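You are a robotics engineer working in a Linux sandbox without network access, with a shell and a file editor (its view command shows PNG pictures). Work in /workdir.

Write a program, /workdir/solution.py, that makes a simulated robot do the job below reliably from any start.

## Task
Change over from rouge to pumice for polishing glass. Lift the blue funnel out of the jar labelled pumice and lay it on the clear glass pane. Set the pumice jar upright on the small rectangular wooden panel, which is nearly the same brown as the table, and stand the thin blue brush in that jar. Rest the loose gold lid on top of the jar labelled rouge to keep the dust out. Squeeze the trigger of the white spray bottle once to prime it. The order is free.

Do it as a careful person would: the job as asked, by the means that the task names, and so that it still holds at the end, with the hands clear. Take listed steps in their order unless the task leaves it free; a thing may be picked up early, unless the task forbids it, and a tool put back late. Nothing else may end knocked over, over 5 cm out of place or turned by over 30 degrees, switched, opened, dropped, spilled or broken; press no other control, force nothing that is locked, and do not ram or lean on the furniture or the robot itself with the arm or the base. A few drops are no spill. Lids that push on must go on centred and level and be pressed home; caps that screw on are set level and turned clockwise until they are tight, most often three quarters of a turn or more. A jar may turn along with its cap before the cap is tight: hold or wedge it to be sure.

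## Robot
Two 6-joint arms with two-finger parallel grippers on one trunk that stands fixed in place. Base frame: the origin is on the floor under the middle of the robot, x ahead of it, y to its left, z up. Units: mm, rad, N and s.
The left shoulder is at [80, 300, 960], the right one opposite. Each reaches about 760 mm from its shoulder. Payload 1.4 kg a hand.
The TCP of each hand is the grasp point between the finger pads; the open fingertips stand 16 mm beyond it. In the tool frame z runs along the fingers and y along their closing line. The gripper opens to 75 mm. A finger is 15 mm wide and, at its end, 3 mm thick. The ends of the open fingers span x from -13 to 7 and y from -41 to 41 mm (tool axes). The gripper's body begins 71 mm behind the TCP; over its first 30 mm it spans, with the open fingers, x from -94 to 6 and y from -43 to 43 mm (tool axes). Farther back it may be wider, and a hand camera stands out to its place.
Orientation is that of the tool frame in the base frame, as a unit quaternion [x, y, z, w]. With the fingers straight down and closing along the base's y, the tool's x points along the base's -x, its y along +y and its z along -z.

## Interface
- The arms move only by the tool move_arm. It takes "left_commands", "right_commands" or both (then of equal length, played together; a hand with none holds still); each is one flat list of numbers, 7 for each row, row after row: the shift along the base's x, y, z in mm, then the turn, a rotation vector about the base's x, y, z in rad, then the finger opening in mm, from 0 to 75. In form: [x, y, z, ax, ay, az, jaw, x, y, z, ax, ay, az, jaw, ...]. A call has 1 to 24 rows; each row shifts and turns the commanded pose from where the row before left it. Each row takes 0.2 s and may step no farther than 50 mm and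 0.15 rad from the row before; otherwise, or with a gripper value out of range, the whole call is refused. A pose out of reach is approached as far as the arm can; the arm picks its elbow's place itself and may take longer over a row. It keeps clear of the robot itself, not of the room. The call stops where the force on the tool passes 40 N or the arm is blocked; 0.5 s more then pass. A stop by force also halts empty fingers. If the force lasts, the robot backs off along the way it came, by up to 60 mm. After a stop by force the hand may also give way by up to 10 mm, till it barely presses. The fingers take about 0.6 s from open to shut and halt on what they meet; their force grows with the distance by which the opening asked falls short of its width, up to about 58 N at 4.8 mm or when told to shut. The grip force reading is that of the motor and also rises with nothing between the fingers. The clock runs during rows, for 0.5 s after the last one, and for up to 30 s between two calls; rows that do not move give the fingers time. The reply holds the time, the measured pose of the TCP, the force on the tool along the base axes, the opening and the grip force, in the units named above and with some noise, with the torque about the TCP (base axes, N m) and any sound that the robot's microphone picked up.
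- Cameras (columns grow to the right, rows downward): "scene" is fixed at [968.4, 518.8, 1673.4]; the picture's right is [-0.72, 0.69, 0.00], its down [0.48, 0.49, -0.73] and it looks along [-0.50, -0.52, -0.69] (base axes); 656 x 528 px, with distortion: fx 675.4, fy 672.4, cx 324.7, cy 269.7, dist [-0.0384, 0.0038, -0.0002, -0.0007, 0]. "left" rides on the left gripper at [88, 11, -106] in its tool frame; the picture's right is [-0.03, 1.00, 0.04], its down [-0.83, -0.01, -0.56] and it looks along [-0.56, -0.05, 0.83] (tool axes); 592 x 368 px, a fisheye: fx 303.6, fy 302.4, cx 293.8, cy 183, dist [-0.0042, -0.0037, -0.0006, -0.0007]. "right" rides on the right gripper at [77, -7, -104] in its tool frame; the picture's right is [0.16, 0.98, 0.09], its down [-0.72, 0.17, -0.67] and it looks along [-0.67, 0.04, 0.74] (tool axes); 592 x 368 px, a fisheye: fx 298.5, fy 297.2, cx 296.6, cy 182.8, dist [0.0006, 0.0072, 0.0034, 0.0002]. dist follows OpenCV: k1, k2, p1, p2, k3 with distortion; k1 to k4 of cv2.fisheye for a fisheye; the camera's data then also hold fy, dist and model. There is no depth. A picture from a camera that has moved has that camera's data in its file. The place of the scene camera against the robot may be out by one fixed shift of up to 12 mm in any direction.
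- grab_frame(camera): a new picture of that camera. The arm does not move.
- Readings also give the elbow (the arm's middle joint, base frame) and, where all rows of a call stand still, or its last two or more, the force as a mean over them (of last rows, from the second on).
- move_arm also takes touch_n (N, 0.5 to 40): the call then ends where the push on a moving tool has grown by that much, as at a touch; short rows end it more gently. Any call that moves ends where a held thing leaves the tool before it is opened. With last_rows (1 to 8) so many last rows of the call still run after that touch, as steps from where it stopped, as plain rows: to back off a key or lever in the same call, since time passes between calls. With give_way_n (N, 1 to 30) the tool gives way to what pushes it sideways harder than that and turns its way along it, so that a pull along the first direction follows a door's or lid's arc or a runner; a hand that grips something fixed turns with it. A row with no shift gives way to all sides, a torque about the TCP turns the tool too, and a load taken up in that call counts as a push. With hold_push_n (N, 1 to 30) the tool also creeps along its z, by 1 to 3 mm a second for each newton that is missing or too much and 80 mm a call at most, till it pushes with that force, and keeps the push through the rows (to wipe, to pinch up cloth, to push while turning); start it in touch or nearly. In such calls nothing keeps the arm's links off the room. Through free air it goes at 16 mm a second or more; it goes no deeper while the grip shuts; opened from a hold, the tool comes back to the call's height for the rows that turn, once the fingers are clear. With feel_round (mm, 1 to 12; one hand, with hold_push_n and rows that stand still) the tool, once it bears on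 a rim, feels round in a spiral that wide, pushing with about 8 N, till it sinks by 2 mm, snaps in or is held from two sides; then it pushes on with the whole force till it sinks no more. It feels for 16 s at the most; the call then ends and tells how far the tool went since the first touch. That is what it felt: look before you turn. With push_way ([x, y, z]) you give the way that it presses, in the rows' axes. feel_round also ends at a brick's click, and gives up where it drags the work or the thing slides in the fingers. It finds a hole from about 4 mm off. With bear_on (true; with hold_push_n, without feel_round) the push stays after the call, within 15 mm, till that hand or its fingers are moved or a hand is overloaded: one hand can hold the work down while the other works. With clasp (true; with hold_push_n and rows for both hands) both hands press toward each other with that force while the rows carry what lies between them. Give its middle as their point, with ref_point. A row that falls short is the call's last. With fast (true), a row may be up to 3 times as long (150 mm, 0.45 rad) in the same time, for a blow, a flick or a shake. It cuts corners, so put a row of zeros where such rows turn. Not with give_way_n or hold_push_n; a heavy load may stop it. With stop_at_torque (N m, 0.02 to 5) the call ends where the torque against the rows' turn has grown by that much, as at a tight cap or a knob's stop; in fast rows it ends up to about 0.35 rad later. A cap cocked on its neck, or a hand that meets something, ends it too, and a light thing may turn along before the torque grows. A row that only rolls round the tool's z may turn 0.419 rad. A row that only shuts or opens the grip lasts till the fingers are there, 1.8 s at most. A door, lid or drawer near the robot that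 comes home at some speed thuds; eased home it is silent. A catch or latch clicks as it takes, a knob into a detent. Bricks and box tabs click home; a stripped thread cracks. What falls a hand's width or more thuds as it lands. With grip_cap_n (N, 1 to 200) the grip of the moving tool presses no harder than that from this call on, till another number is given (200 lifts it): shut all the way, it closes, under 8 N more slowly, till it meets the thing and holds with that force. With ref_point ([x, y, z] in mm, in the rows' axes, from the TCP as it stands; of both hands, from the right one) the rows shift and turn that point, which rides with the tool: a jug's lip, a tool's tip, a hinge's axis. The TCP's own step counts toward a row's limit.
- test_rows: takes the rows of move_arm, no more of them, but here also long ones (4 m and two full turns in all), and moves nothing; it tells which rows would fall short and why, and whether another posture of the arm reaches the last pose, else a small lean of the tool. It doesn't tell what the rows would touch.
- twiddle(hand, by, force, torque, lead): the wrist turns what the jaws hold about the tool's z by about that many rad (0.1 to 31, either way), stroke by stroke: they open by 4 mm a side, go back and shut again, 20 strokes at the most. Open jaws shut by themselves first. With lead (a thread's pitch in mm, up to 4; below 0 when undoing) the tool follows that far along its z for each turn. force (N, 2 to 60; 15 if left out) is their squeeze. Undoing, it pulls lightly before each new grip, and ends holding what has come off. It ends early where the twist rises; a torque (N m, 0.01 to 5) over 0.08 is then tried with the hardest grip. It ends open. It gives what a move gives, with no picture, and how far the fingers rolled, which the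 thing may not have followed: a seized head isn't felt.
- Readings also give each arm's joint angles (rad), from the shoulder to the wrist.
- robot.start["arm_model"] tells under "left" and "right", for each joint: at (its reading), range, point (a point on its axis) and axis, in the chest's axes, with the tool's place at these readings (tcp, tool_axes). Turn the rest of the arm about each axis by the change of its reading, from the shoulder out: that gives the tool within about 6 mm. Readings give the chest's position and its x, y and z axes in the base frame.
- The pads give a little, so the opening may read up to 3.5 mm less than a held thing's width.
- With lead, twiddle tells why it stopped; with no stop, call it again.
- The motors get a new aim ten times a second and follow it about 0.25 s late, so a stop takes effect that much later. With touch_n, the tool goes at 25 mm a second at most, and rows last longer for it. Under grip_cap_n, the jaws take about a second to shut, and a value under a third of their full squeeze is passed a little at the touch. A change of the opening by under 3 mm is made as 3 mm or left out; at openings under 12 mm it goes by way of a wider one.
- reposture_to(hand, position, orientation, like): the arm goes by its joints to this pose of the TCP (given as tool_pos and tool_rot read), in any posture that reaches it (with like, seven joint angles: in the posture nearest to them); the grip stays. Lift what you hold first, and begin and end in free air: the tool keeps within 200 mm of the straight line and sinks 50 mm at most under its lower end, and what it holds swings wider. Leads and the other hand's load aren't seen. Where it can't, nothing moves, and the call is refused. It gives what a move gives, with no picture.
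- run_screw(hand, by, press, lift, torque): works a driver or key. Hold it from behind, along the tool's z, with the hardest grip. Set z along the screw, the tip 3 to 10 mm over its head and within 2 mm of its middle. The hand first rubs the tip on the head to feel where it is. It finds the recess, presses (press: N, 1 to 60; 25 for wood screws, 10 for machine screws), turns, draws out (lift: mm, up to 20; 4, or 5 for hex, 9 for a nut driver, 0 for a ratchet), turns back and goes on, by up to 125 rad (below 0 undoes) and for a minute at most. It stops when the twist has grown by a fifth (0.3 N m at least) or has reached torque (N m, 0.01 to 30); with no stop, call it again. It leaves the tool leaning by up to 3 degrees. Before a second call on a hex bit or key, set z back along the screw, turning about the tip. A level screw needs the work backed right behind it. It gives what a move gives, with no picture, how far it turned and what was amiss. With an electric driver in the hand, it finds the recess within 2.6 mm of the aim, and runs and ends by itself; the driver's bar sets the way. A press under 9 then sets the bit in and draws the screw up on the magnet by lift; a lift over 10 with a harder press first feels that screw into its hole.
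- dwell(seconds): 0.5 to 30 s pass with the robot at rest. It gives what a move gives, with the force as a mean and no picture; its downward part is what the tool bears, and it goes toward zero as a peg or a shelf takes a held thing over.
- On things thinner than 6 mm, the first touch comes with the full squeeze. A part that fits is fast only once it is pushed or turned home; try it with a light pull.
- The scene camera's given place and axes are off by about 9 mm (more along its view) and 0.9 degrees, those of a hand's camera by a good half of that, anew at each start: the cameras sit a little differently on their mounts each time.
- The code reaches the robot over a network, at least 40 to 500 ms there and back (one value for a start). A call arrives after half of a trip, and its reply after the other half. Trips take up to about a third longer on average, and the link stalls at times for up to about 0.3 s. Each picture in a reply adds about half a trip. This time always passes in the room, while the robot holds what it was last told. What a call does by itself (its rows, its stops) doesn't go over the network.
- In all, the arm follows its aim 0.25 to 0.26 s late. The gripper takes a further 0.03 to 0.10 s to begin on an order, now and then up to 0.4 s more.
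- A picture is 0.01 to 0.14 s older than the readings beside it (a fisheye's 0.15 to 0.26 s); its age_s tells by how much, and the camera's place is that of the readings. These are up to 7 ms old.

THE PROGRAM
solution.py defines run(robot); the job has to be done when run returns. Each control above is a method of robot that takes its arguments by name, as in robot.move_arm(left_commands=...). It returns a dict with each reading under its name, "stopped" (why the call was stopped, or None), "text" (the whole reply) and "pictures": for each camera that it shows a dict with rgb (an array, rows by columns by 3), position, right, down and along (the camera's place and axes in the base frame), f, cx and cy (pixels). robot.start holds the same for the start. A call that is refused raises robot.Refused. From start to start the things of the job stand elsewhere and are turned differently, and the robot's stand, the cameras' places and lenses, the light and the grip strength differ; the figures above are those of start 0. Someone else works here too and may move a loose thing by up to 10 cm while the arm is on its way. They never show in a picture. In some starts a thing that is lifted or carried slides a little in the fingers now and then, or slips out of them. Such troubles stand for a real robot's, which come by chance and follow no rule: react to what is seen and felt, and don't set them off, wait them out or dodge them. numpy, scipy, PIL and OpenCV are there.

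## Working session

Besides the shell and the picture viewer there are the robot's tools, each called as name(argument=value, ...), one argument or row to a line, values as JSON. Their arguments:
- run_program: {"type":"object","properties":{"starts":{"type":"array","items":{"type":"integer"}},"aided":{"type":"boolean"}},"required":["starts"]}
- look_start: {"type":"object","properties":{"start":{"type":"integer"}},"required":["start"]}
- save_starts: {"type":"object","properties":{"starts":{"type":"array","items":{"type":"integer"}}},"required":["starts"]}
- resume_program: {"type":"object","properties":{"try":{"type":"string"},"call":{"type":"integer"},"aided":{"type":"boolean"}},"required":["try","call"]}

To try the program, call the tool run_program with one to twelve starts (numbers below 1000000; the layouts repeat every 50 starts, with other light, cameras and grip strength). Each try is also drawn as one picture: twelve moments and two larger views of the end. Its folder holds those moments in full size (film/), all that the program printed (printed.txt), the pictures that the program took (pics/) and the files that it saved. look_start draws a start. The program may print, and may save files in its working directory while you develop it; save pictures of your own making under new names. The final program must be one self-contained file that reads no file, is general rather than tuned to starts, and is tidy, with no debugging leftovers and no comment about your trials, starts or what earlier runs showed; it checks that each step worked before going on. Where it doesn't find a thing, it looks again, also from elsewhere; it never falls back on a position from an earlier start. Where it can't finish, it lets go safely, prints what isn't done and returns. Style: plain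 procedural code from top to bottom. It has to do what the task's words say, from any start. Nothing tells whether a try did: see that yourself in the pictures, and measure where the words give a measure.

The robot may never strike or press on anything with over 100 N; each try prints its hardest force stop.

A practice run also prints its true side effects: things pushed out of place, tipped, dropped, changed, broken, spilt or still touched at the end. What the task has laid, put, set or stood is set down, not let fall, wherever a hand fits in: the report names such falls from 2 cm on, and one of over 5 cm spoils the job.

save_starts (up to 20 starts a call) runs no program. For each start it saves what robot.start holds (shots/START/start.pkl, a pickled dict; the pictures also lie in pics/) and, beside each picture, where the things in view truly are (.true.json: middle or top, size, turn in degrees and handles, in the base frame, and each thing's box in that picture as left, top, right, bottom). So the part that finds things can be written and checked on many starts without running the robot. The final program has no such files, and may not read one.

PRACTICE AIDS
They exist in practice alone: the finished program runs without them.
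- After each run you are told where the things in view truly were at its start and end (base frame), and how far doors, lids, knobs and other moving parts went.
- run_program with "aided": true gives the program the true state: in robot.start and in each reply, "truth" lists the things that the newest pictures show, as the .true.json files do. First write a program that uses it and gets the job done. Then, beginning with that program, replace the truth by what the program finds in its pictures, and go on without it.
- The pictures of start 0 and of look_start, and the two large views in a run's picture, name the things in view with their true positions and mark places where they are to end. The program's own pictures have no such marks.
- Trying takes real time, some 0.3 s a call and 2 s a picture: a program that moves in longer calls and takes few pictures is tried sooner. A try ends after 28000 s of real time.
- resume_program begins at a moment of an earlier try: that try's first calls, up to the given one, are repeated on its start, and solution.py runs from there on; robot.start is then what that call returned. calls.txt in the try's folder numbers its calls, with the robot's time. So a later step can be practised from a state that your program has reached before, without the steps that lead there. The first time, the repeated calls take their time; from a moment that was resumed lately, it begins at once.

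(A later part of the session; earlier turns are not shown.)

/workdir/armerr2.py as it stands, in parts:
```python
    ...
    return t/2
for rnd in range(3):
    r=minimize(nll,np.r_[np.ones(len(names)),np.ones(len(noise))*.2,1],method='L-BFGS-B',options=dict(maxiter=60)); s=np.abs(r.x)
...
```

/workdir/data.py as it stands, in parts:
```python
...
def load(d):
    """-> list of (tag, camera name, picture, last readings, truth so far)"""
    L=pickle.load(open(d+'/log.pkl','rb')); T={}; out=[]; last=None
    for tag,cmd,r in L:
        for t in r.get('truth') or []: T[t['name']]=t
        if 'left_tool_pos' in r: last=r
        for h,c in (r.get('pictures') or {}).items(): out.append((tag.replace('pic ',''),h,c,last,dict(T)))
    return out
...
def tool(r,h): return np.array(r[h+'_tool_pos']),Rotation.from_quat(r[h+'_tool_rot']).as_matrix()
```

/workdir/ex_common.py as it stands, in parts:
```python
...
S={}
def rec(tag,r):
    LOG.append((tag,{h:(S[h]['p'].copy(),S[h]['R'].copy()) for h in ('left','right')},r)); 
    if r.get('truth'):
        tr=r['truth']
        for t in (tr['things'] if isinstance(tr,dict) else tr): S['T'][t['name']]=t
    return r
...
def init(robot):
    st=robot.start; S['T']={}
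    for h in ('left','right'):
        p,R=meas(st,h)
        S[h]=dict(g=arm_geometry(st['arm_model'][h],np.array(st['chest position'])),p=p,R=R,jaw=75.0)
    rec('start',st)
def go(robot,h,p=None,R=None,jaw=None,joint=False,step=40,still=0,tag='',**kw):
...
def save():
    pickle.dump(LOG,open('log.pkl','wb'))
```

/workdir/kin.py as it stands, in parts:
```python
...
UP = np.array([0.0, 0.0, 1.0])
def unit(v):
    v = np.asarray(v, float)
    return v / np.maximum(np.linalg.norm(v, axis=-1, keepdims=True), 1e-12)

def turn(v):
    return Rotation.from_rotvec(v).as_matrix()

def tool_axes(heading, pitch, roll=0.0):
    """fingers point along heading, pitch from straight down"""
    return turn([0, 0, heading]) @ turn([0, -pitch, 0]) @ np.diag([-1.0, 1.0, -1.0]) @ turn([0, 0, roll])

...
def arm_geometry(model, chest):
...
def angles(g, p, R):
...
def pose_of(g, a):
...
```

```bash
cd /workdir && export OMP_NUM_THREADS=1
cat > dead.py <<'E'
from data import *
import matplotlib
E
python3 dead.py 2>&1 | tail -1
cat > dead.py <<'E'
from data import *
np.set_printoptions(precision=1,suppress=True,linewidth=190)
G=pickle.load(open('geoms.pkl','rb'))
for d in sorted(glob.glob('runs/004*')):
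    L=pickle.load(open(d+'/log.pkl','rb'))
    for h in('left','right'):
        g=G[d,h]; prev=None; rows=[]
        for tag,cmd,r in L:
            if 'left_tool_pos' not in r: continue
            ac=angles(g,*cmd[h])[0]; am=angles(g,*tool(r,h))[0]
            aj=(np.array(r[h+'_joint angles'])[[0,1,3,4,5,6]]-g['zero'])*g['sign']
            if prev is not None and np.abs(ac-prev).max()>.01:
                rows.append((ac-prev,am-ac,aj-am,ac))
                if d.endswith('t2'): print(h[0],tag.ljust(8),np.round((ac-prev)*1000).astype(int),(am-ac)*1000,(aj-am)*1000)
            prev=ac
        dv=np.array([r[0] for r in rows]); e=np.array([r[1] for r in rows])*1000
        print(d[-3:],h[0],' | '.join('%5.1f(%3.1f) %5.1f(%3.1f)'%tuple(x for s in(1,-1) for x in (lambda k:(np.median(e[k,j]),e[k,j].std()) if k.any() else (0,0))(dv[:,j]*s>.05)) for j in range(6)))
E
python3 dead.py
```

```text
ModuleNotFoundError: No module named 'matplotlib'
rt1 l  -3.1(2.2)   5.5(2.8) |  -7.6(3.1)   0.9(9.1) | -13.0(11.5)  11.2(10.5) |  -7.6(7.8)   8.0(0.9) |   0.0(0.0)   0.0(0.0) |   0.0(0.0)   1.5(0.0)
rt1 r  -0.5(1.8)   3.2(4.9) | -10.5(7.2)   6.1(5.2) |  -4.8(7.2)   8.8(11.1) |  -7.8(8.5)   1.8(3.8) |  -6.6(3.6)  -1.0(1.7) |  -4.1(1.9)   9.5(2.4)
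t13 l  -2.9(2.3)   3.2(1.7) |  -9.9(0.7)   7.3(3.5) |  -1.3(4.7)   9.5(3.6) |  -9.9(4.8)   5.7(3.7) |   0.0(0.0)   0.0(0.0) |   0.0(0.0)  -0.7(0.0)
t13 r  -3.0(1.1)   0.1(0.3) | -12.2(4.7)   5.8(2.5) |  -6.5(2.9)   7.7(7.0) |  -3.2(3.3)   8.5(6.5) |  -7.5(1.5)   7.0(2.7) |  -4.7(0.6)   6.1(0.0)
l up       [   0  -64 -428  492    0    0] [  1.    5.3  18.5 -11.9   0.    1.1] [ 1.9  1.3 -2.9  1.9 -0.8  1.9]
l s0       [-104   32 -243   58    8   -2] [  6.6 -10.9  17.8 -11.9  -1.7  -1.1] [ 0.3  1.6 -2.7  2.  -0.2  1.1]
l s1       [-450 -200  -50    0    0    0] [ 6.5  9.8 -4.   4.5  2.5 -3.5] [ 0.5  0.9 -0.9  0.6 -0.3  1.5]
l s2       [ 650 -200  100    0    0    0] [-5.4  7.9 -9.2  4.7 -2.1  7.2] [ 1.3  0.8 -1.7 -0.6 -1.7  1.8]
l funnel1  [-488  774 -593 -360    0    0] [  3.4 -13.8  14.4   1.3   4.6  -4.3] [ 0.9  2.  -4.4  2.7 -1.5  2.3]
l funnel2  [    0  -272  1096 -1375     0     0] [-0.3  9.3 -2.2  4.5  5.3  3.3] [ 1.6 -1.3 -0.3  2.4 -2.2 -1.2]
l rougeL   [-223  -29 -691 1324    0    0] [-3.3 13.  -9.5  6.5  3.1 -6. ] [ 0.6 -0.2  0.2 -0.7  0.   1. ]
l rougeL   [   0  474 -188 -341    0    0] [ 1.  -9.5  8.2  7.1 -2.9  2.6] [-0.7  0.3 -0.1  1.3  1.  -0.6]
l panel    [ 570 -491  155  430    0    0] [-4.3  7.6 -0.5 -2.4 -0.7  0.4] [ 0.4 -0.7  0.2 -1.  -1.2  1.6]
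l panel    [   0  457 -220 -251    0    0] [ -2.3 -12.5   4.4  12.4  -1.6   2.2] [-0.5  0.6 -1.2  0.6 -2.3  0.8]
l brush1   [ 179 -141  161  574 -239 1461] [ -2.1   8.    3.5 -26.8   4.2  -2.2] [ 0.6  1.4 -3.4  1.8  0.6 -1.6]
l brush2   [-172   55  225 -254  239 -168] [  3.1 -13.7  -2.9   5.3  -8.3   3.6] [-0.1  1.3 -2.   1.3 -0.6 -1.1]
rt2 l  -4.3(1.4)   3.4(3.6) | -13.1(1.7)   7.9(1.4) |  -2.2(4.1)  11.3(9.7) | -11.9(11.1)   5.3(3.6) |  -8.3(0.0)   4.2(0.0) |  -2.2(0.0)   3.6(0.0)
r up       [   0  -67 -433  500    0    0] [ 1.4  5.1  5.4 -2.5 -0.   1.4] [0.2 0.  0.2 0.1 0.8 1.2]
r s0       [ 105   31 -243   49    6    5] [-4.3 -6.5  9.  -3.3  0.  -2.8] [ 2.2  0.1 -1.   0.7 -2.2  2.6]
r s1       [ 450 -200  -50    0    0    0] [-6.3 10.8 -2.   3.7  5.4 -1.1] [ 1.2 -0.2  0.9 -1.3 -0.6  0.9]
r s2       [-650 -200  100    0    0    0] [  4.9  11.7 -11.1  -1.6  -2.    1.7] [ 1.   1.8 -3.   2.  -1.3  0.1]
r lid1     [ 380  617  -97 -299    0    0] [ -0.3 -12.3   8.4   6.2  -2.3   5.7] [-0.7 -0.4 -0.2  1.7 -0.  -0.7]
r lid2     [   0   92  178 -270    0    0] [  0.6 -13.4  -2.4   5.8  -1.9   4.3] [ 0.4  0.2 -0.8 -1.  -0.4  0.7]
r rouge1   [ 195  144 -598  164    0    0] [ -1.6 -12.7  10.1  -6.9  -1.6   3.7] [-0.2  2.3 -4.5  2.  -0.8  1.3]
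r rouge2   [   0  275 -265  -11    0    0] [ -0.8 -12.8  14.3 -13.1  -1.2  -0. ] [ 1.   2.9 -5.1  3.1  0.9  1.9]
r bottle0  [ -32 -590  262  168 -556  516] [  4.6  15.5 -19.3   9.7   7.9   2.2] [ 1.3 -1.   2.2 -3.2  0.1 -1.4]
r bottle1  [   57  -328  1232 -1624  -238  -444] [-4.5 13.7 -5.2 -0.4  7.6  3.8] [ 0.8  0.9 -0.4  0.5  1.  -1.1]
r bottle2  [ -86  145  -34 -211   83  -71] [ 2.4 -8.8  6.  16.1 -3.9  4.2] [ 0.6  0.7 -2.6  2.8 -0.7 -0. ]
r park     [  86 -255 -679 1861  711   -1] [ -9.1   0.3  13.5 -14.   -0.9  -1.4] [ 1.   0.3  0.5 -1.6 -1.3  1.2]
rt2 r  -4.4(2.9)   3.7(1.2) | -12.7(1.6)  11.3(5.2) |  -8.1(6.5)   9.6(3.0) |  -4.7(8.6)   6.0(5.9) |  -2.4(1.5)   7.7(0.1) |   2.2(0.0)   4.0(0.2)
rt3 l  -5.4(6.2)   1.9(0.4) |  -4.9(2.5)   5.5(4.7) |  -7.9(5.7)   4.6(5.8) |  -3.7(2.5)  13.6(4.7) |   0.0(0.0)   7.8(0.0) |  -2.0(0.0)   0.0(0.0)
rt3 r  -3.9(1.0)   5.5(2.5) | -10.7(7.3)   6.6(4.0) |  -8.3(2.5)   6.4(13.1) |  -0.8(3.5)   9.9(6.8) |  -8.6(0.0)   1.8(1.3) |  -2.3(0.0)  10.6(0.0)
rt4 l -10.0(0.9)   3.4(2.7) |  -9.2(5.1)   7.8(4.8) |  -4.7(0.4)   4.8(8.9) |  -4.1(3.9)   4.4(5.2) |  -3.5(0.0)   0.0(0.0) |   0.0(0.0)   0.1(0.0)
rt4 r  -4.2(1.8)  -2.1(7.5) | -14.0(4.7)   4.5(4.7) |  -1.9(10.5)  13.1(11.5) | -11.5(3.6)   1.1(17.9) |  -0.6(0.2)   6.3(2.7) |   2.1(0.0)  14.3(0.0)
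rt5 l  -0.8(0.1)  -1.5(2.9) | -10.8(4.9)   7.6(4.0) |  -3.5(4.7)  10.3(7.8) | -11.3(4.6)   4.0(4.1) |   0.0(0.0)   0.0(0.0) |   0.0(0.0)   1.1(3.7)
rt5 r  -0.9(1.8)   5.5(2.2) |  -6.6(2.3)   6.3(3.6) | -12.0(4.8)   6.0(1.5) |  -1.9(1.9)  10.0(3.2) | -10.8(0.0)   2.8(1.3) |  -3.1(0.0)   7.8(0.0)
rt6 l  -9.0(3.5)   3.9(3.6) |  -7.1(3.0)  15.0(4.9) | -16.9(3.7)   8.3(7.2) |  -3.0(4.6)  12.3(8.1) |   0.0(0.0)   0.0(0.0) |   0.0(0.0)   0.0(0.0)
rt6 r  -3.6(2.2)   7.0(4.4) |  -9.6(3.5)   2.3(3.2) |  -6.6(10.6)   6.0(4.5) |  -3.0(3.2)   3.1(13.2) |  -5.1(2.6)  11.6(0.6) |  -9.0(0.0)   6.1(10.0)
rt9 l  -6.0(1.6)   5.4(4.7) | -17.6(4.9)   4.7(3.9) |  -1.1(4.4)  14.4(7.0) |  -9.7(4.3)   7.5(7.8) |  -7.3(0.0)   4.3(0.0) |   0.0(0.0)   6.8(4.0)
rt9 r  -5.9(2.1)   5.4(3.8) |  -7.5(5.8)   4.3(3.7) |  -8.6(5.1)  14.3(9.4) | -10.7(10.9)  11.1(9.1) |  -9.1(3.8)   9.3(2.5) | -17.6(0.0)  -0.5(6.2)
```

```bash
cd /workdir && cat > ex4.py <<'E'
def run(robot):
    init(robot); h='left'; g=S[h]['g']
    try:
        go(robot,h,[S[h]['p'][0],S[h]['p'][1],1010],tag='up')
        p0=np.array([560,420,990.]); R=tool_axes(np.arctan2(120,480),0.4)
        go(robot,h,p0,R,joint=True,tag='to')
        for i in range(4): go(robot,h,tag='still')
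        ah=unit([480,120,0]); sd=np.cross(UP,ah)
        for n,d in (('side',sd),('rad',ah),('z',UP*2)):
            for s in (1,-1):
                for i in range(10): go(robot,h,S[h]['p']+d*s*1.0,tag=n)
        for i in range(6):
            go(robot,h,p0+UP*25,tag='rep up'); go(robot,h,p0,tag='rep dn',step=10)
        rng=np.random.default_rng(0)
        for k in range(10):
            a=angles(g,p0+rng.normal(size=3)*1.5,R)[0]; rows=[]; s=S[h]
            for amp in ([1.6,-1.3,1.1,-.9,.7,-.5,.3,0] if k<5 else [1.8,1.8,-1.4,-1.4,1.2,1.2,-1.05,-1.05,.9,.9,-.7,-.7,0]):
                q,Q=pose_of(g,a+amp*np.array([.006,.012,.012,.01,.008,.008]))
                rows+=[*(q-s['p']),*Rotation.from_matrix(Q@s['R'].T).as_rotvec(),75]; s['p'],s['R']=q,Q
            rec('dither',robot.move_arm(left_commands=[float(x) for x in rows]))
    finally: save()
E
cat kin.py ex_common.py ex4.py > solution.py
```

```text
(no output)
```

run_program(
  starts=[2],
  aided=true,
)

```text
start 2: the program ran to its end; ended at 114 s after 88 calls; force stops 0; side effects: none; picture: runs/005_start2/film.png
truly, at the start (base frame, mm): spray bottle trigger middle [598.0, -191.0, 1097.0], turned to -0.0 degrees (shut 0.0, open 20.0); funnel middle [586.0, 75.0, 960.0], turned -92.0 degrees; spare glass pane middle [788.0, 102.0, 874.0], turned -90.0 degrees; jar of pumice middle [586.0, 85.0, 911.0], turned -92.0 degrees; spare floor panel middle [670.0, 275.0, 877.0], turned -33.0 degrees; art brush middle [453.0, 329.0, 877.0], turned 104.0 degrees; lid middle [463.0, -184.0, 879.0], turned -69.0 degrees; jar of rouge middle [554.0, -46.0, 911.0], turned 82.0 degrees; spray bottle middle [587.0, -226.0, 1007.0], turned -107.0 degrees; spares drawer middle [608.0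, 494.0, 733.0], slid to 0.0 (shut 0.0, open 330.0); open tin of wax middle [526.0, 647.0, 882.0], turned -92.0 degrees; cloth drawer middle [590.0, -46.0, 733.0], slid to 0.0 (shut 0.0, open 330.0); sponge middle [674.0, -71.0, 888.0]
truly, at the end (base frame, mm): spray bottle trigger middle [598.0, -191.0, 1097.0], turned to -0.0 degrees (shut 0.0, open 20.0); funnel middle [586.0, 75.0, 960.0], turned -92.0 degrees; spare glass pane middle [788.0, 102.0, 874.0], turned -90.0 degrees; jar of pumice middle [586.0, 85.0, 911.0], turned -92.0 degrees; spare floor panel middle [670.0, 275.0, 877.0], turned -33.0 degrees; art brush middle [453.0, 329.0, 877.0], turned 104.0 degrees; lid middle [463.0, -184.0, 879.0], turned -69.0 degrees; jar of rouge middle [554.0, -46.0, 911.0], turned 82.0 degrees; open tin of wax middle [526.0, 647.0, 882.0], turned -92.0 degrees; spares drawer middle [608.0, 494.0, 733.0], slid to 0.0 (shut 0.0, open 330.0); brass title plate middle [733.0, 560.0, 874.0], turned -95.0 degrees; spray bottle middle [587.0, -226.0, 1007.0], turned -107.0 degrees; paint brush middle [861.0, 377.0, 880.0], turned -93.0 degrees; open tin of brass polish middle [855.0, 601.0, 882.0], turned -92.0 degrees; fifty-two millimetre spare pulley middle [763.0, 715.0, 886.0], turned -86.0 degrees; cloth drawer middle [590.0, -46.0, 733.0], slid to 0.0 (shut 0.0, open 330.0)
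truly, parts that move: spray bottle trigger turns from 0 (shut) to 20 (open) degrees: -0 at the start, -0 to -0 on the way, -0 at the end; spares drawer slides from 0 (shut) to 330 (open) mm: 0 at the start, 0 to 0 on the way, 0 at the end; cloth drawer slides from 0 (shut) to 330 (open) mm: 0 at the start, 0 to 0 on the way, 0 at the end
```

```bash
cd /workdir && cat > dead2.py <<'E'
from data import *
import sys
np.set_printoptions(precision=1,suppress=True,linewidth=190)
L=pickle.load(open(sys.argv[1]+'/log.pkl','rb')); h='left'; st=L[0][2]
g=arm_geometry(st['arm_model'][h],np.array(st['chest position']))
Q=turn([0,0,np.arctan2(120,480)]); p0=np.array([560,420,990.])
f=lambda v:' '.join('%.1f'%x for x in v)
for tag,cmd,r in L[2:]:
    ac=angles(g,*cmd[h])[0]; am=angles(g,*tool(r,h))[0]
    print(tag,f((cmd[h][0]-p0)@Q),'|',f((tool(r,h)[0]-p0)@Q),'|',' '.join('%d'%x for x in np.round((am-ac)*1000)),'|',f(r[h+'_contact_force']@Q))
E
python3 dead2.py runs/005_start2
```

```text
to -0.0 0.0 -0.0 | 6.8 -1.2 6.0 | -1 -35 53 -59 -6 7 | -4.0 -0.1 -0.5
still -0.0 0.0 -0.0 | 6.7 -1.1 6.1 | -1 -38 59 -61 -4 7 | -2.4 -0.5 -0.2
still -0.0 0.0 -0.0 | 6.7 -1.1 6.1 | -1 -38 59 -61 -4 7 | -2.9 0.8 0.3
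still -0.0 0.0 -0.0 | 6.7 -1.1 6.1 | -1 -38 59 -61 -4 7 | -3.2 0.5 0.0
still -0.0 0.0 -0.0 | 6.7 -1.1 6.1 | -1 -38 59 -61 -4 7 | -2.1 -0.5 0.2
side -0.0 1.0 -0.0 | 6.9 -0.7 5.6 | -2 -37 60 -63 -6 4 | -2.5 -0.6 -0.7
side -0.0 2.0 -0.0 | 7.9 0.3 6.4 | -2 -30 42 -57 -4 3 | -2.6 -0.8 0.3
side -0.0 3.0 -0.0 | 7.9 0.8 6.4 | -3 -28 38 -55 -3 1 | -2.3 -0.0 -0.6
side -0.0 4.0 -0.0 | 8.6 3.0 6.4 | -1 -20 24 -50 -4 -1 | -3.1 -0.4 -0.9
side -0.0 5.0 -0.0 | 8.5 4.2 7.1 | -1 -34 49 -64 -2 -1 | -1.9 -0.7 0.4
side -0.0 6.0 -0.0 | 8.3 4.7 7.3 | -2 -37 53 -65 -2 -2 | -0.7 0.7 0.4
side -0.0 7.0 -0.0 | 8.4 6.3 6.7 | -1 -26 34 -55 -2 -1 | -0.9 -1.2 -0.2
side -0.0 8.0 -0.0 | 7.8 8.0 7.5 | 0 -35 49 -61 0 0 | -2.5 -0.3 0.7
side -0.0 9.0 -0.0 | 7.4 8.8 7.6 | -1 -23 24 -46 0 0 | -1.9 -0.8 0.6
side -0.0 10.0 -0.0 | 7.4 8.8 7.6 | -3 -23 25 -46 1 -4 | -0.3 -0.1 0.6
side -0.0 9.0 -0.0 | 7.4 8.8 7.6 | -1 -22 23 -45 0 -2 | -1.7 -0.1 0.6
side -0.0 8.0 -0.0 | 6.7 9.0 7.4 | 2 -8 -7 -26 -1 2 | -0.6 0.5 1.1
side -0.0 7.0 -0.0 | 6.2 8.4 6.7 | 3 -20 20 -39 -3 3 | 0.3 0.1 0.8
side -0.0 6.0 -0.0 | 4.4 8.0 1.4 | 4 -17 34 -37 -1 5 | 0.1 0.5 -0.1
side -0.0 5.0 -0.0 | 3.2 7.2 -1.0 | 4 -25 58 -45 -2 7 | -1.7 1.0 -0.9
side -0.0 4.0 -0.0 | 5.6 5.7 5.4 | 4 -38 60 -57 -3 8 | -0.1 0.8 -0.3
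side -0.0 3.0 -0.0 | 5.6 5.0 5.4 | 4 -37 59 -57 -3 8 | 0.3 0.3 -0.1
side -0.0 2.0 -0.0 | 5.6 5.0 5.4 | 6 -38 60 -57 -4 10 | 0.2 1.0 -0.2
side -0.0 1.0 -0.0 | 5.0 3.9 3.8 | 7 -28 46 -46 -5 10 | -0.5 1.5 -0.7
side -0.0 0.0 -0.0 | 3.9 3.2 0.8 | 7 -27 56 -46 -7 11 | 0.9 1.4 -1.9
rad 1.0 0.0 -0.0 | 3.4 2.4 -0.8 | 6 -31 68 -48 -5 10 | 0.0 0.0 0.8
rad 2.0 0.0 -0.0 | 2.9 1.6 -2.4 | 4 -9 26 -22 -6 7 | -0.9 0.0 -1.1
rad 3.0 0.0 -0.0 | 2.9 1.6 -2.4 | 4 -10 26 -21 -6 7 | 1.4 0.5 -1.2
rad 4.0 0.0 -0.0 | 1.5 1.7 -6.0 | 5 -23 64 -34 -6 7 | 0.6 0.4 -1.2
rad 5.0 0.0 -0.0 | 1.5 1.7 -5.9 | 5 -21 57 -30 -6 7 | 0.5 1.4 -0.9
rad 6.0 0.0 -0.0 | 1.5 1.7 -5.9 | 5 -22 57 -29 -6 7 | 0.0 -0.2 -0.7
rad 7.0 0.0 -0.0 | 1.5 1.7 -5.9 | 5 -23 57 -28 -6 7 | 0.0 0.1 -1.1
rad 8.0 0.0 -0.0 | 1.0 1.6 -10.7 | 4 -15 58 -24 -5 7 | 0.7 0.0 -2.2
rad 9.0 0.0 -0.0 | 1.0 1.6 -10.7 | 4 -16 58 -23 -5 7 | 1.4 0.5 -1.2
rad 10.0 0.0 -0.0 | 1.0 1.6 -10.7 | 4 -17 58 -22 -5 7 | 1.5 0.9 -1.8
rad 9.0 0.0 -0.0 | 0.9 1.6 -10.3 | 4 -33 93 -42 -5 7 | 1.1 -0.1 -1.6
rad 8.0 0.0 -0.0 | 3.6 -3.3 -12.2 | -5 -43 124 -72 -5 2 | 5.1 0.5 -0.8
rad 7.0 0.0 -0.0 | -0.4 -2.9 -8.9 | -4 -75 173 -85 -5 3 | 5.0 -0.3 1.1
rad 6.0 0.0 -0.0 | -1.7 -2.4 -9.3 | -4 -82 188 -89 -5 3 | 5.5 -0.6 -0.4
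rad 5.0 0.0 -0.0 | -4.5 -1.6 -9.6 | -2 -124 274 -132 -5 3 | 8.8 -0.0 2.8
rad 4.0 0.0 -0.0 | -4.5 -1.6 -9.8 | -2 -125 277 -135 -5 3 | 6.8 -0.0 1.4
rad 3.0 0.0 -0.0 | -5.1 -1.3 -9.2 | -1 -128 281 -137 -5 4 | 8.0 0.2 2.0
rad 2.0 0.0 -0.0 | -6.7 -0.8 -8.9 | 0 -145 314 -152 -6 5 | 7.3 -0.9 2.2
rad 1.0 0.0 -0.0 | -7.1 -1.3 -9.2 | -1 -150 327 -160 -5 4 | 12.4 -0.1 3.7
rad -0.0 0.0 -0.0 | -7.2 -1.2 -9.1 | -1 -134 296 -145 -5 4 | 6.6 -1.2 1.5
z -0.0 0.0 2.0 | -7.9 -0.9 -7.9 | -1 -148 326 -161 -6 4 | -6.8 -0.3 -4.4
z -0.0 0.0 4.0 | -7.4 -1.3 -2.5 | -2 -146 307 -154 -4 3 | -2.3 -0.1 -0.6
z -0.0 0.0 6.0 | -7.4 -1.6 4.8 | -2 -142 278 -141 -6 3 | -4.9 0.5 -2.1
z -0.0 0.0 8.0 | -7.5 -2.0 8.5 | -3 -134 253 -129 -4 3 | -5.2 -1.0 -2.3
z -0.0 0.0 10.0 | -7.0 -2.1 10.8 | -3 -104 193 -98 -6 4 | 3.6 -1.0 2.1
z -0.0 0.0 12.0 | -6.9 -2.0 12.9 | -2 -88 158 -82 -6 4 | -8.0 -0.6 -3.2
z -0.0 0.0 14.0 | -0.4 -1.7 17.0 | -2 -75 130 -97 -6 4 | -3.3 -1.0 -1.9
z -0.0 0.0 16.0 | 5.5 -1.5 21.2 | -2 -32 38 -76 -5 5 | -3.3 -0.8 0.3
z -0.0 0.0 18.0 | 6.4 0.0 24.0 | 1 -49 71 -101 -5 6 | -1.5 0.2 -0.1
z -0.0 0.0 20.0 | 6.4 0.0 24.1 | 1 -43 64 -101 -5 6 | -1.0 -0.5 0.1
z -0.0 0.0 18.0 | 6.5 -0.4 23.0 | 0 -42 60 -95 -4 5 | -0.8 -0.3 1.0
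z -0.0 0.0 16.0 | -8.0 -1.4 3.3 | -3 -109 250 -136 0 1 | 6.1 0.4 1.0
z -0.0 0.0 14.0 | -9.0 -0.5 2.9 | 0 -113 252 -130 -4 3 | 5.7 0.3 0.8
z -0.0 0.0 12.0 | -9.5 -1.3 0.6 | -2 -136 299 -154 -4 1 | 7.3 -0.1 2.4
z -0.0 0.0 10.0 | -9.2 -1.8 -0.9 | -3 -137 301 -153 -3 2 | 12.0 0.2 4.8
z -0.0 0.0 8.0 | -10.2 -1.3 -3.8 | -2 -164 357 -182 -3 1 | 1.6 0.0 0.6
z -0.0 0.0 6.0 | -9.7 -0.7 -6.4 | -1 -171 376 -194 -4 3 | 8.4 0.6 2.2
z -0.0 0.0 4.0 | -9.1 -0.9 -7.9 | -1 -174 382 -197 -4 2 | 9.1 0.2 2.9
z -0.0 0.0 2.0 | -8.9 -0.5 -8.9 | 0 -184 398 -205 -4 3 | 8.2 -0.9 3.2
z -0.0 0.0 -0.0 | -8.6 -0.5 -11.1 | 0 -171 375 -192 -4 3 | 7.3 -0.1 1.5
rep up 0.0 0.0 25.0 | 4.0 -1.9 29.6 | -3 -63 95 -119 -2 2 | -2.3 -0.2 -0.5
rep dn 0.0 0.0 0.0 | -9.7 0.2 -13.3 | 1 -192 422 -221 -2 2 | 9.6 0.7 2.2
rep up 0.0 0.0 25.0 | -10.7 -1.0 24.9 | -2 -111 194 -113 -2 3 | -7.9 0.1 -2.0
rep dn 0.0 0.0 0.0 | -12.1 0.1 -13.2 | 1 -215 463 -241 -2 2 | 8.9 -0.9 2.8
rep up 0.0 0.0 25.0 | -10.8 -0.9 20.7 | -1 -96 181 -103 -3 3 | -7.8 -0.7 -3.4
rep dn 0.0 0.0 0.0 | -10.8 0.2 -12.4 | 1 -202 437 -228 -2 2 | 10.5 1.4 4.0
rep up 0.0 0.0 25.0 | -7.4 -2.4 27.1 | -4 -86 139 -95 -3 2 | -2.7 1.1 -1.3
rep dn 0.0 0.0 0.0 | -10.0 -0.2 -12.8 | 0 -202 439 -232 -3 3 | 8.7 0.3 4.0
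rep up 0.0 0.0 25.0 | 3.0 -1.3 28.9 | -2 -55 81 -106 -1 1 | -4.5 -0.3 -0.2
rep dn 0.0 0.0 0.0 | -9.4 0.2 -11.1 | 1 -188 406 -211 -2 2 | 9.4 -1.1 2.7
rep up 0.0 0.0 25.0 | 2.9 -0.1 29.4 | 0 -67 103 -118 -2 1 | -4.5 -0.1 -1.4
rep dn 0.0 0.0 0.0 | -10.5 0.1 -11.9 | 1 -199 429 -223 -2 2 | 9.0 0.7 2.8
dither -0.3 -0.2 0.7 | -10.8 -0.4 -2.7 | 0 -234 464 -244 -3 3 | -8.6 -0.2 -3.1
dither -0.2 -0.8 0.4 | -11.8 0.4 -7.6 | 2 -239 491 -258 0 3 | -4.2 0.3 -2.0
dither 1.1 0.9 -1.7 | -9.8 0.8 -12.9 | 0 -219 466 -242 -3 4 | -3.8 0.8 -1.6
dither -2.1 -0.4 0.1 | -13.0 -1.5 -7.1 | -2 -159 326 -170 -4 5 | -4.9 -0.0 -1.3
dither -3.5 0.5 -1.9 | -14.6 0.0 -11.0 | -1 -126 268 -137 -3 5 | -10.3 0.1 -5.8
dither -1.3 -0.5 -0.5 | -11.6 -0.3 -11.2 | 1 -170 363 -197 -1 0 | 8.3 -0.5 4.0
dither 0.4 1.4 -0.5 | -11.3 2.0 -6.6 | 2 -238 482 -251 -3 4 | -8.9 0.2 -4.1
dither 0.3 -1.4 -0.4 | -9.6 -1.5 -10.6 | 0 -217 460 -242 -4 5 | -0.9 0.1 -0.9
dither 0.9 -0.2 -1.4 | -9.0 0.8 -10.0 | 3 -226 470 -250 -5 5 | -1.2 0.3 -0.6
dither -1.5 -0.3 0.3 | -11.8 -0.1 -7.7 | 1 -172 356 -190 -2 2 | 7.7 0.0 3.2
```

```bash
cd /workdir && python3 - <<'E'
from data import *
np.set_printoptions(precision=2,suppress=True,linewidth=190)
L=pickle.load(open('runs/005_start2/log.pkl','rb')); h='left'; st=L[0][2]
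g=arm_geometry(st['arm_model'][h],np.array(st['chest position']))
for i in (2,3,12,32,37,42,56,67,68):
    tag,cmd,r=L[i]; print(tag,angles(g,*cmd[h]),angles(g,*tool(r,h)),r['stopped'])
print(L[2][2]['text']); print(L[42][2]['text'][:300]); print(L[68][2]['text'][:300]); print(g)
E
```

```text
to (array([ 0.23,  1.01,  0.03,  1.7 ,  0.  , -0.01]), np.float64(0.06177760199943805)) (array([ 0.23,  0.97,  0.08,  1.64, -0.  , -0.  ]), np.float64(0.45530838542538277)) None
still (array([ 0.23,  1.01,  0.03,  1.7 ,  0.  , -0.01]), np.float64(0.06177760199943805)) (array([ 0.23,  0.97,  0.09,  1.64, -0.  , -0.  ]), np.float64(0.5180113916721893)) None
side (array([ 0.25,  1.01,  0.04,  1.7 , -0.  ,  0.  ]), np.float64(0.08370445853756792)) (array([ 0.25,  0.97,  0.09,  1.63, -0.  ,  0.  ]), np.float64(0.5118078911796147)) None
rad (array([ 0.23,  1.03,  0.  ,  1.71,  0.  , -0.01]), np.float64(-5.073115472409199)) (array([ 0.24,  1.01,  0.06,  1.68, -0.  , -0.  ]), np.float64(0.21172376662082115)) None
rad (array([ 0.24,  1.03,  0.  ,  1.71,  0.  , -0.01]), np.float64(-7.647456825270979)) (array([ 0.24,  1.  ,  0.09,  1.67, -0.  , -0.  ]), np.float64(0.5519338120420798)) None
rad (array([ 0.23,  1.03,  0.  ,  1.71,  0.  , -0.01]), np.float64(-3.3594246987886436)) (array([ 0.23,  0.9 ,  0.28,  1.58, -0.  , -0.01]), np.float64(4.943221416194376)) None
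z (array([ 0.23,  0.99,  0.  ,  1.75,  0.  , -0.01]), np.float64(-10.6106162750242)) (array([ 0.24,  0.95,  0.06,  1.65, -0.  , -0.  ]), np.float64(0.26557473661966924)) None
rep up (array([ 0.23,  0.98,  0.  ,  1.76,  0.  , -0.01]), np.float64(-13.363125506736651)) (array([ 0.23,  0.92,  0.1 ,  1.64,  0.  , -0.01]), np.float64(0.5861830578882063)) None
rep dn (array([ 0.23,  1.01,  0.03,  1.7 ,  0.  , -0.01]), np.float64(0.061777601999210674)) (array([ 0.24,  0.82,  0.45,  1.48,  0.  , -0.01]), np.float64(13.20385797151988)) None
clock: 4.3
left_tool_pos: [566.9, 420.5, 996.0]
left_tool_rot: [-0.115, 0.969, 0.024, 0.217]
left_contact_force: [-3.8, -1.1, -0.5]
left_torque: [0.06, -0.2, -0.03]
left_finger_gap: 75.0
left_grip_force: 0.0
left_joint angles: [-0.234, 0.988, 0.0, 0.297, 1.417, 1.569, 0.003]
left_elbow: [294.1, 356.0, 1104.9]
right_tool_pos: [307.2, -302.4, 884.5]
right_tool_rot: [0.001, 1.0, -0.004, 0.004]
right_contact_force: [0.0, 0.2, -0.5]
right_torque: [-0.01, -0.01, 0.02]
right_finger_gap: 75.0
right_grip_force: 0.1
right_joint angles: [-0.005, 0.138, 0.0, 2.065, 0.93, 1.576, -0.003]
right_elbow: [115.8, -299.9, 1222.0]
left joints allow a turn about the tool's z of: [2.094, -2.094]
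chest position: [0.1, 0.1, 960.1]
chest axes: [[1.0, 0.0, 0.0], [0.0, 1.0, 0.0], [0.0, 0.0, 1.0]]
clock: 45.0
left_tool_pos: [556.0, 417.3, 980.2]
left_tool_rot: [-0.117, 0.975, 0.021, 0.189]
left_contact_force: [6.6, 1.6, 1.4]
left_torque: [-0.02, 0.05, 0.01]
left_finger_gap: 75.0
left_grip_force: 0.1
left_joint angles: [-0.234, 0.913, 0.0, 0.499, 1.347, 1.569, 0.005]
left_elbow: [283.0, 353.0,
clock: 72.1
left_tool_pos: [550.5, 417.8, 976.7]
left_tool_rot: [-0.119, 0.974, 0.023, 0.193]
left_contact_force: [9.1, 3.0, 2.2]
left_torque: [-0.04, 0.06, -0.03]
left_finger_gap: 75.0
left_grip_force: 0.0
left_joint angles: [-0.236, 0.815, 0.0, 0.695, 1.239, 1.573, 0.007]
left_elbow: [265.9, 350.0
{'base': array([ 60.1, 300.1, 919.2]), 'offset': np.float64(20.00024639859508), 'height': np.float64(960.1), 'lengths': [np.float64(264.01693127524976), np.float64(252.252512375992), np.float64(74.01607643995966)], 'wrist': array([ -43.95,   -0.05, -166.24]), 'sign': array([-1.,  1.,  1.,  1.,  1., -1.]), 'zero': array([-0.  ,  0.  ,  0.24, -0.24,  1.57, -0.  ]), 'low': array([-3.02, -1.54, -0.2 , -1.3 , -1.54, -2.06]), 'high': array([2.58, 2.06, 2.81, 1.78, 1.54, 2.06])}
```

```bash
cd /workdir && python3 - <<'E'
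s=open('ex4.py').read()
s=s.replace("p0=np.array([560,420,990.]); R=tool_axes(np.arctan2(120,480),0.4)","p0=np.array([540,420,960.]); R=tool_axes(np.arctan2(120,480),0.45)").replace("range(4): go","range(2): go").replace("range(10): go","range(8): go").replace("range(6):","range(3):")
s=s.replace("    finally","""        for b in (.3,.22,.16,.1):
            a=angles(g,p0+UP*60,R)[0]; a[1]+=(a[2]-b)/2-.1; a[2]=b; a[3]-=.3
            go(robot,h,*pose_of(g,a),joint=True,tag='out%.2f'%b,still=1); go(robot,h,p0,R,joint=True,tag='back',still=1)
    finally""")
open('ex4.py','w').write(s)
s=open('dead2.py').read().replace("560,420,990.","540,420,960.")
open('dead2.py','w').write(s)
E
cat kin.py ex_common.py ex4.py > solution.py
```

```text
(no output)
```

run_program(
  starts=[2],
  aided=true,
)

```text
start 2: the program ran to its end; ended at 111 s after 76 calls; force stops 0; side effects: none; picture: runs/006_start2/film.png
truly, at the start (base frame, mm): spray bottle trigger middle [598.0, -191.0, 1097.0], turned to -0.0 degrees (shut 0.0, open 20.0); funnel middle [586.0, 75.0, 960.0], turned -92.0 degrees; spare glass pane middle [788.0, 102.0, 874.0], turned -90.0 degrees; jar of pumice middle [586.0, 85.0, 911.0], turned -92.0 degrees; spare floor panel middle [670.0, 275.0, 877.0], turned -33.0 degrees; art brush middle [453.0, 329.0, 877.0], turned 104.0 degrees; lid middle [463.0, -184.0, 879.0], turned -69.0 degrees; jar of rouge middle [554.0, -46.0, 911.0], turned 82.0 degrees; spray bottle middle [587.0, -226.0, 1007.0], turned -107.0 degrees; spares drawer middle [608.0, 494.0, 733.0], slid to 0.0 (shut 0.0, open 330.0); open tin of wax middle [526.0, 647.0, 882.0], turned -92.0 degrees; cloth drawer middle [590.0, -46.0, 733.0], slid to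 0.0 (shut 0.0, open 330.0); sponge middle [674.0, -71.0, 888.0]
truly, at the end (base frame, mm): spray bottle trigger middle [598.0, -191.0, 1097.0], turned to -0.0 degrees (shut 0.0, open 20.0); funnel middle [586.0, 75.0, 960.0], turned -92.0 degrees; spare glass pane middle [788.0, 102.0, 874.0], turned -90.0 degrees; jar of pumice middle [586.0, 85.0, 911.0], turned -92.0 degrees; spare floor panel middle [670.0, 275.0, 877.0], turned -33.0 degrees; art brush middle [453.0, 329.0, 877.0], turned 104.0 degrees; lid middle [463.0, -184.0, 879.0], turned -69.0 degrees; jar of rouge middle [554.0, -46.0, 911.0], turned 82.0 degrees; spares drawer middle [608.0, 494.0, 733.0], slid to 0.0 (shut 0.0, open 330.0); open tin of wax middle [526.0, 647.0, 882.0], turned -92.0 degrees; brass title plate middle [733.0, 560.0, 874.0], turned -95.0 degrees; spray bottle middle [587.0, -226.0, 1007.0], turned -107.0 degrees; paint brush middle [861.0, 377.0, 880.0], turned -93.0 degrees; open tin of brass polish middle [855.0, 601.0, 882.0], turned -92.0 degrees; fifty-two millimetre spare pulley middle [763.0, 715.0, 886.0], turned -86.0 degrees; parts tray middle [765.0, 749.0, 879.0], turned -92.0 degrees
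truly, parts that move: spray bottle trigger turns from 0 (shut) to 20 (open) degrees: -0 at the start, -0 to -0 on the way, -0 at the end; spares drawer slides from 0 (shut) to 330 (open) mm: 0 at the start, 0 to 0 on the way, 0 at the end; cloth drawer slides from 0 (shut) to 330 (open) mm: 0 at the start, 0 to 0 on the way, 0 at the end
```

```bash
cd /workdir && python3 dead2.py runs/006_start2 | cut -d'|' -f1-3
```

```text
to -0.0 -0.0 0.0 | -2.9 -1.8 2.9 | -3 -10 3 9 -2 3 
still -0.0 -0.0 0.0 | -2.8 -1.9 2.6 | -3 -9 4 8 -2 3 
still -0.0 -0.0 0.0 | -2.8 -1.9 2.6 | -3 -9 4 8 -2 3 
side -0.0 1.0 0.0 | -2.7 -1.6 2.8 | -5 -11 6 6 -2 3 
side -0.0 2.0 0.0 | -2.3 -0.5 2.9 | -5 -11 7 3 0 1 
side -0.0 3.0 0.0 | -2.1 1.0 2.3 | -4 -8 4 5 0 0 
side -0.0 4.0 0.0 | -1.2 2.4 3.0 | -4 -6 -1 6 3 -1 
side -0.0 5.0 0.0 | -1.3 3.4 3.2 | -4 -7 -1 6 3 -1 
side -0.0 6.0 0.0 | -1.1 4.4 3.3 | -4 -6 -3 8 3 -1 
side -0.0 7.0 0.0 | -1.2 4.9 3.3 | -5 -7 -2 7 3 -2 
side -0.0 8.0 0.0 | -1.3 5.5 3.3 | -7 -7 -1 6 6 -3 
side -0.0 7.0 0.0 | -1.2 5.8 3.3 | -4 -7 -1 6 4 -1 
side -0.0 6.0 0.0 | -1.2 5.7 3.3 | -2 -7 -2 7 4 1 
side -0.0 5.0 0.0 | -1.2 4.7 3.4 | -2 -7 -2 7 4 1 
side -0.0 4.0 0.0 | -1.2 4.3 3.4 | -1 -7 -2 7 3 2 
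side -0.0 3.0 0.0 | -1.2 3.7 3.4 | 1 -6 -3 8 0 5 
side -0.0 2.0 0.0 | -1.2 3.3 3.4 | 2 -6 -4 8 -1 7 
side -0.0 1.0 0.0 | -1.0 2.8 3.4 | 3 -5 -5 9 -1 8 
side -0.0 -0.0 0.0 | -1.1 0.8 3.6 | 1 -5 -5 9 -1 7 
rad 1.0 -0.0 0.0 | -1.1 0.7 3.2 | 1 -10 5 5 -1 7 
rad 2.0 -0.0 0.0 | -0.5 0.6 2.9 | 1 -16 15 -3 -1 7 
rad 3.0 -0.0 0.0 | 1.3 0.7 2.7 | 1 -14 14 -5 -1 7 
rad 4.0 -0.0 0.0 | 3.0 0.7 3.9 | 1 -15 12 -6 -2 7 
rad 5.0 -0.0 0.0 | 3.9 0.6 2.9 | 1 -14 13 -7 -1 7 
rad 6.0 -0.0 0.0 | 4.6 0.6 3.3 | 1 -18 18 -10 -2 7 
rad 7.0 -0.0 0.0 | 6.9 0.7 3.3 | 1 -11 7 -6 -2 7 
rad 8.0 -0.0 0.0 | 8.1 0.3 3.5 | 1 -9 4 -4 -2 8 
rad 7.0 -0.0 0.0 | 8.1 0.3 3.7 | 1 -4 -6 0 -2 8 
rad 6.0 -0.0 0.0 | 7.2 0.3 2.6 | 0 1 -10 4 -1 6 
rad 5.0 -0.0 0.0 | 6.8 0.5 2.1 | 1 7 -19 9 -1 7 
rad 4.0 -0.0 0.0 | 4.4 0.8 -1.6 | 2 11 -13 10 -2 8 
rad 3.0 -0.0 0.0 | 3.2 0.8 -4.3 | 1 15 -11 9 -1 8 
rad 2.0 -0.0 0.0 | 1.9 0.8 -5.8 | 1 16 -6 6 0 6 
rad 1.0 -0.0 0.0 | 0.6 0.9 -5.8 | 1 14 -4 5 0 6 
rad -0.0 -0.0 0.0 | -1.1 1.1 -6.6 | 2 13 0 4 -2 7 
z -0.0 -0.0 2.0 | -1.3 1.1 -6.4 | 2 14 6 0 -2 7 
z -0.0 -0.0 4.0 | -0.8 1.0 -5.0 | 2 13 10 -6 0 6 
z -0.0 -0.0 6.0 | -0.0 0.7 -0.9 | 1 10 8 -7 -1 6 
z -0.0 -0.0 8.0 | -0.8 1.0 0.7 | 2 8 13 -8 -1 6 
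z -0.0 -0.0 10.0 | -1.1 0.8 2.4 | 1 6 18 -10 0 6 
z -0.0 -0.0 12.0 | -0.6 0.6 4.9 | 1 6 15 -10 -1 5 
z -0.0 -0.0 14.0 | 0.4 0.5 10.9 | 1 6 1 -2 -2 7 
z -0.0 -0.0 16.0 | -0.6 0.6 10.9 | 1 5 11 -6 -1 7 
z -0.0 -0.0 14.0 | -0.5 0.3 11.0 | 0 7 -1 4 -1 7 
z -0.0 -0.0 12.0 | -0.3 0.4 10.8 | 1 7 -8 9 -1 7 
z -0.0 -0.0 10.0 | -0.1 0.4 9.0 | 1 8 -11 10 -1 7 
z -0.0 -0.0 8.0 | -0.2 0.9 5.2 | 2 11 -10 10 -1 6 
z -0.0 -0.0 6.0 | -0.2 0.8 3.0 | 1 11 -9 9 -1 6 
z -0.0 -0.0 4.0 | -0.0 0.6 1.6 | 1 12 -14 12 -1 6 
z -0.0 -0.0 2.0 | 0.1 0.7 -1.3 | 1 13 -10 9 -1 6 
z -0.0 -0.0 0.0 | 0.2 1.0 -3.3 | 2 13 -12 9 -1 6 
rep up 0.0 0.0 25.0 | -0.0 0.7 26.3 | 1 -4 2 -2 -1 7 
rep dn 0.0 0.0 0.0 | -1.3 1.7 -4.8 | 3 9 0 6 -1 7 
rep up 0.0 0.0 25.0 | 0.1 0.1 27.8 | 0 -9 7 -7 -1 6 
rep dn 0.0 0.0 0.0 | -0.4 1.1 -2.1 | 2 11 -12 12 -1 7 
rep up 0.0 0.0 25.0 | -0.6 0.4 25.6 | 0 -8 12 -7 0 6 
rep dn 0.0 0.0 0.0 | -1.3 1.1 -3.8 | 3 11 -7 12 -3 7 
dither 0.1 -0.2 1.0 | -1.1 0.5 -0.7 | 2 2 2 3 -3 2 
dither -0.0 -0.8 0.5 | -1.3 -0.8 -2.5 | 0 4 4 2 -3 6 
dither 2.2 0.9 -1.1 | 1.2 0.8 -2.3 | 0 3 -2 6 -2 0 
dither -2.1 -0.4 0.1 | -3.0 0.2 -1.1 | 1 5 -6 10 0 2 
dither -3.5 0.5 -1.9 | -4.1 1.1 -3.9 | 1 5 -1 3 -1 3 
dither -1.3 -0.5 -0.5 | 1.1 -0.8 0.2 | 0 9 -16 4 0 -2 
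dither 1.0 1.4 -0.2 | 0.6 1.1 -3.4 | -1 7 -2 3 1 0 
dither 1.7 -1.5 0.5 | 2.5 -1.1 0.5 | 2 6 -10 6 -6 3 
dither 1.3 -0.2 -1.1 | 0.3 0.9 -1.9 | 3 1 0 4 -3 3 
dither -1.5 -0.3 0.3 | -1.8 0.2 -0.2 | 1 0 2 -1 -1 0 
out0.30 70.5 -0.0 155.6 | 68.7 -1.0 158.1 | 0 -17 22 -10 -5 3 
back -0.0 -0.0 0.0 | 0.4 1.6 -3.2 | 3 12 -9 6 -2 8 
out0.22 80.0 -0.0 163.6 | 81.1 -0.7 160.2 | -1 3 7 -4 -1 1 
back -0.0 -0.0 0.0 | 0.5 2.0 -6.1 | 5 14 -1 -1 -4 7 
out0.16 86.5 -0.0 169.5 | 86.7 -1.6 173.6 | -3 21 -53 25 0 -1 
back -0.0 -0.0 0.0 | 1.7 2.4 -5.9 | 6 21 -13 4 -3 4 
out0.10 92.5 -0.0 175.2 | 91.1 -1.2 179.1 | 0 -11 9 -4 -7 2 
back -0.0 -0.0 0.0 | -0.6 1.4 -7.0 | 3 13 3 -1 -3 5 
```

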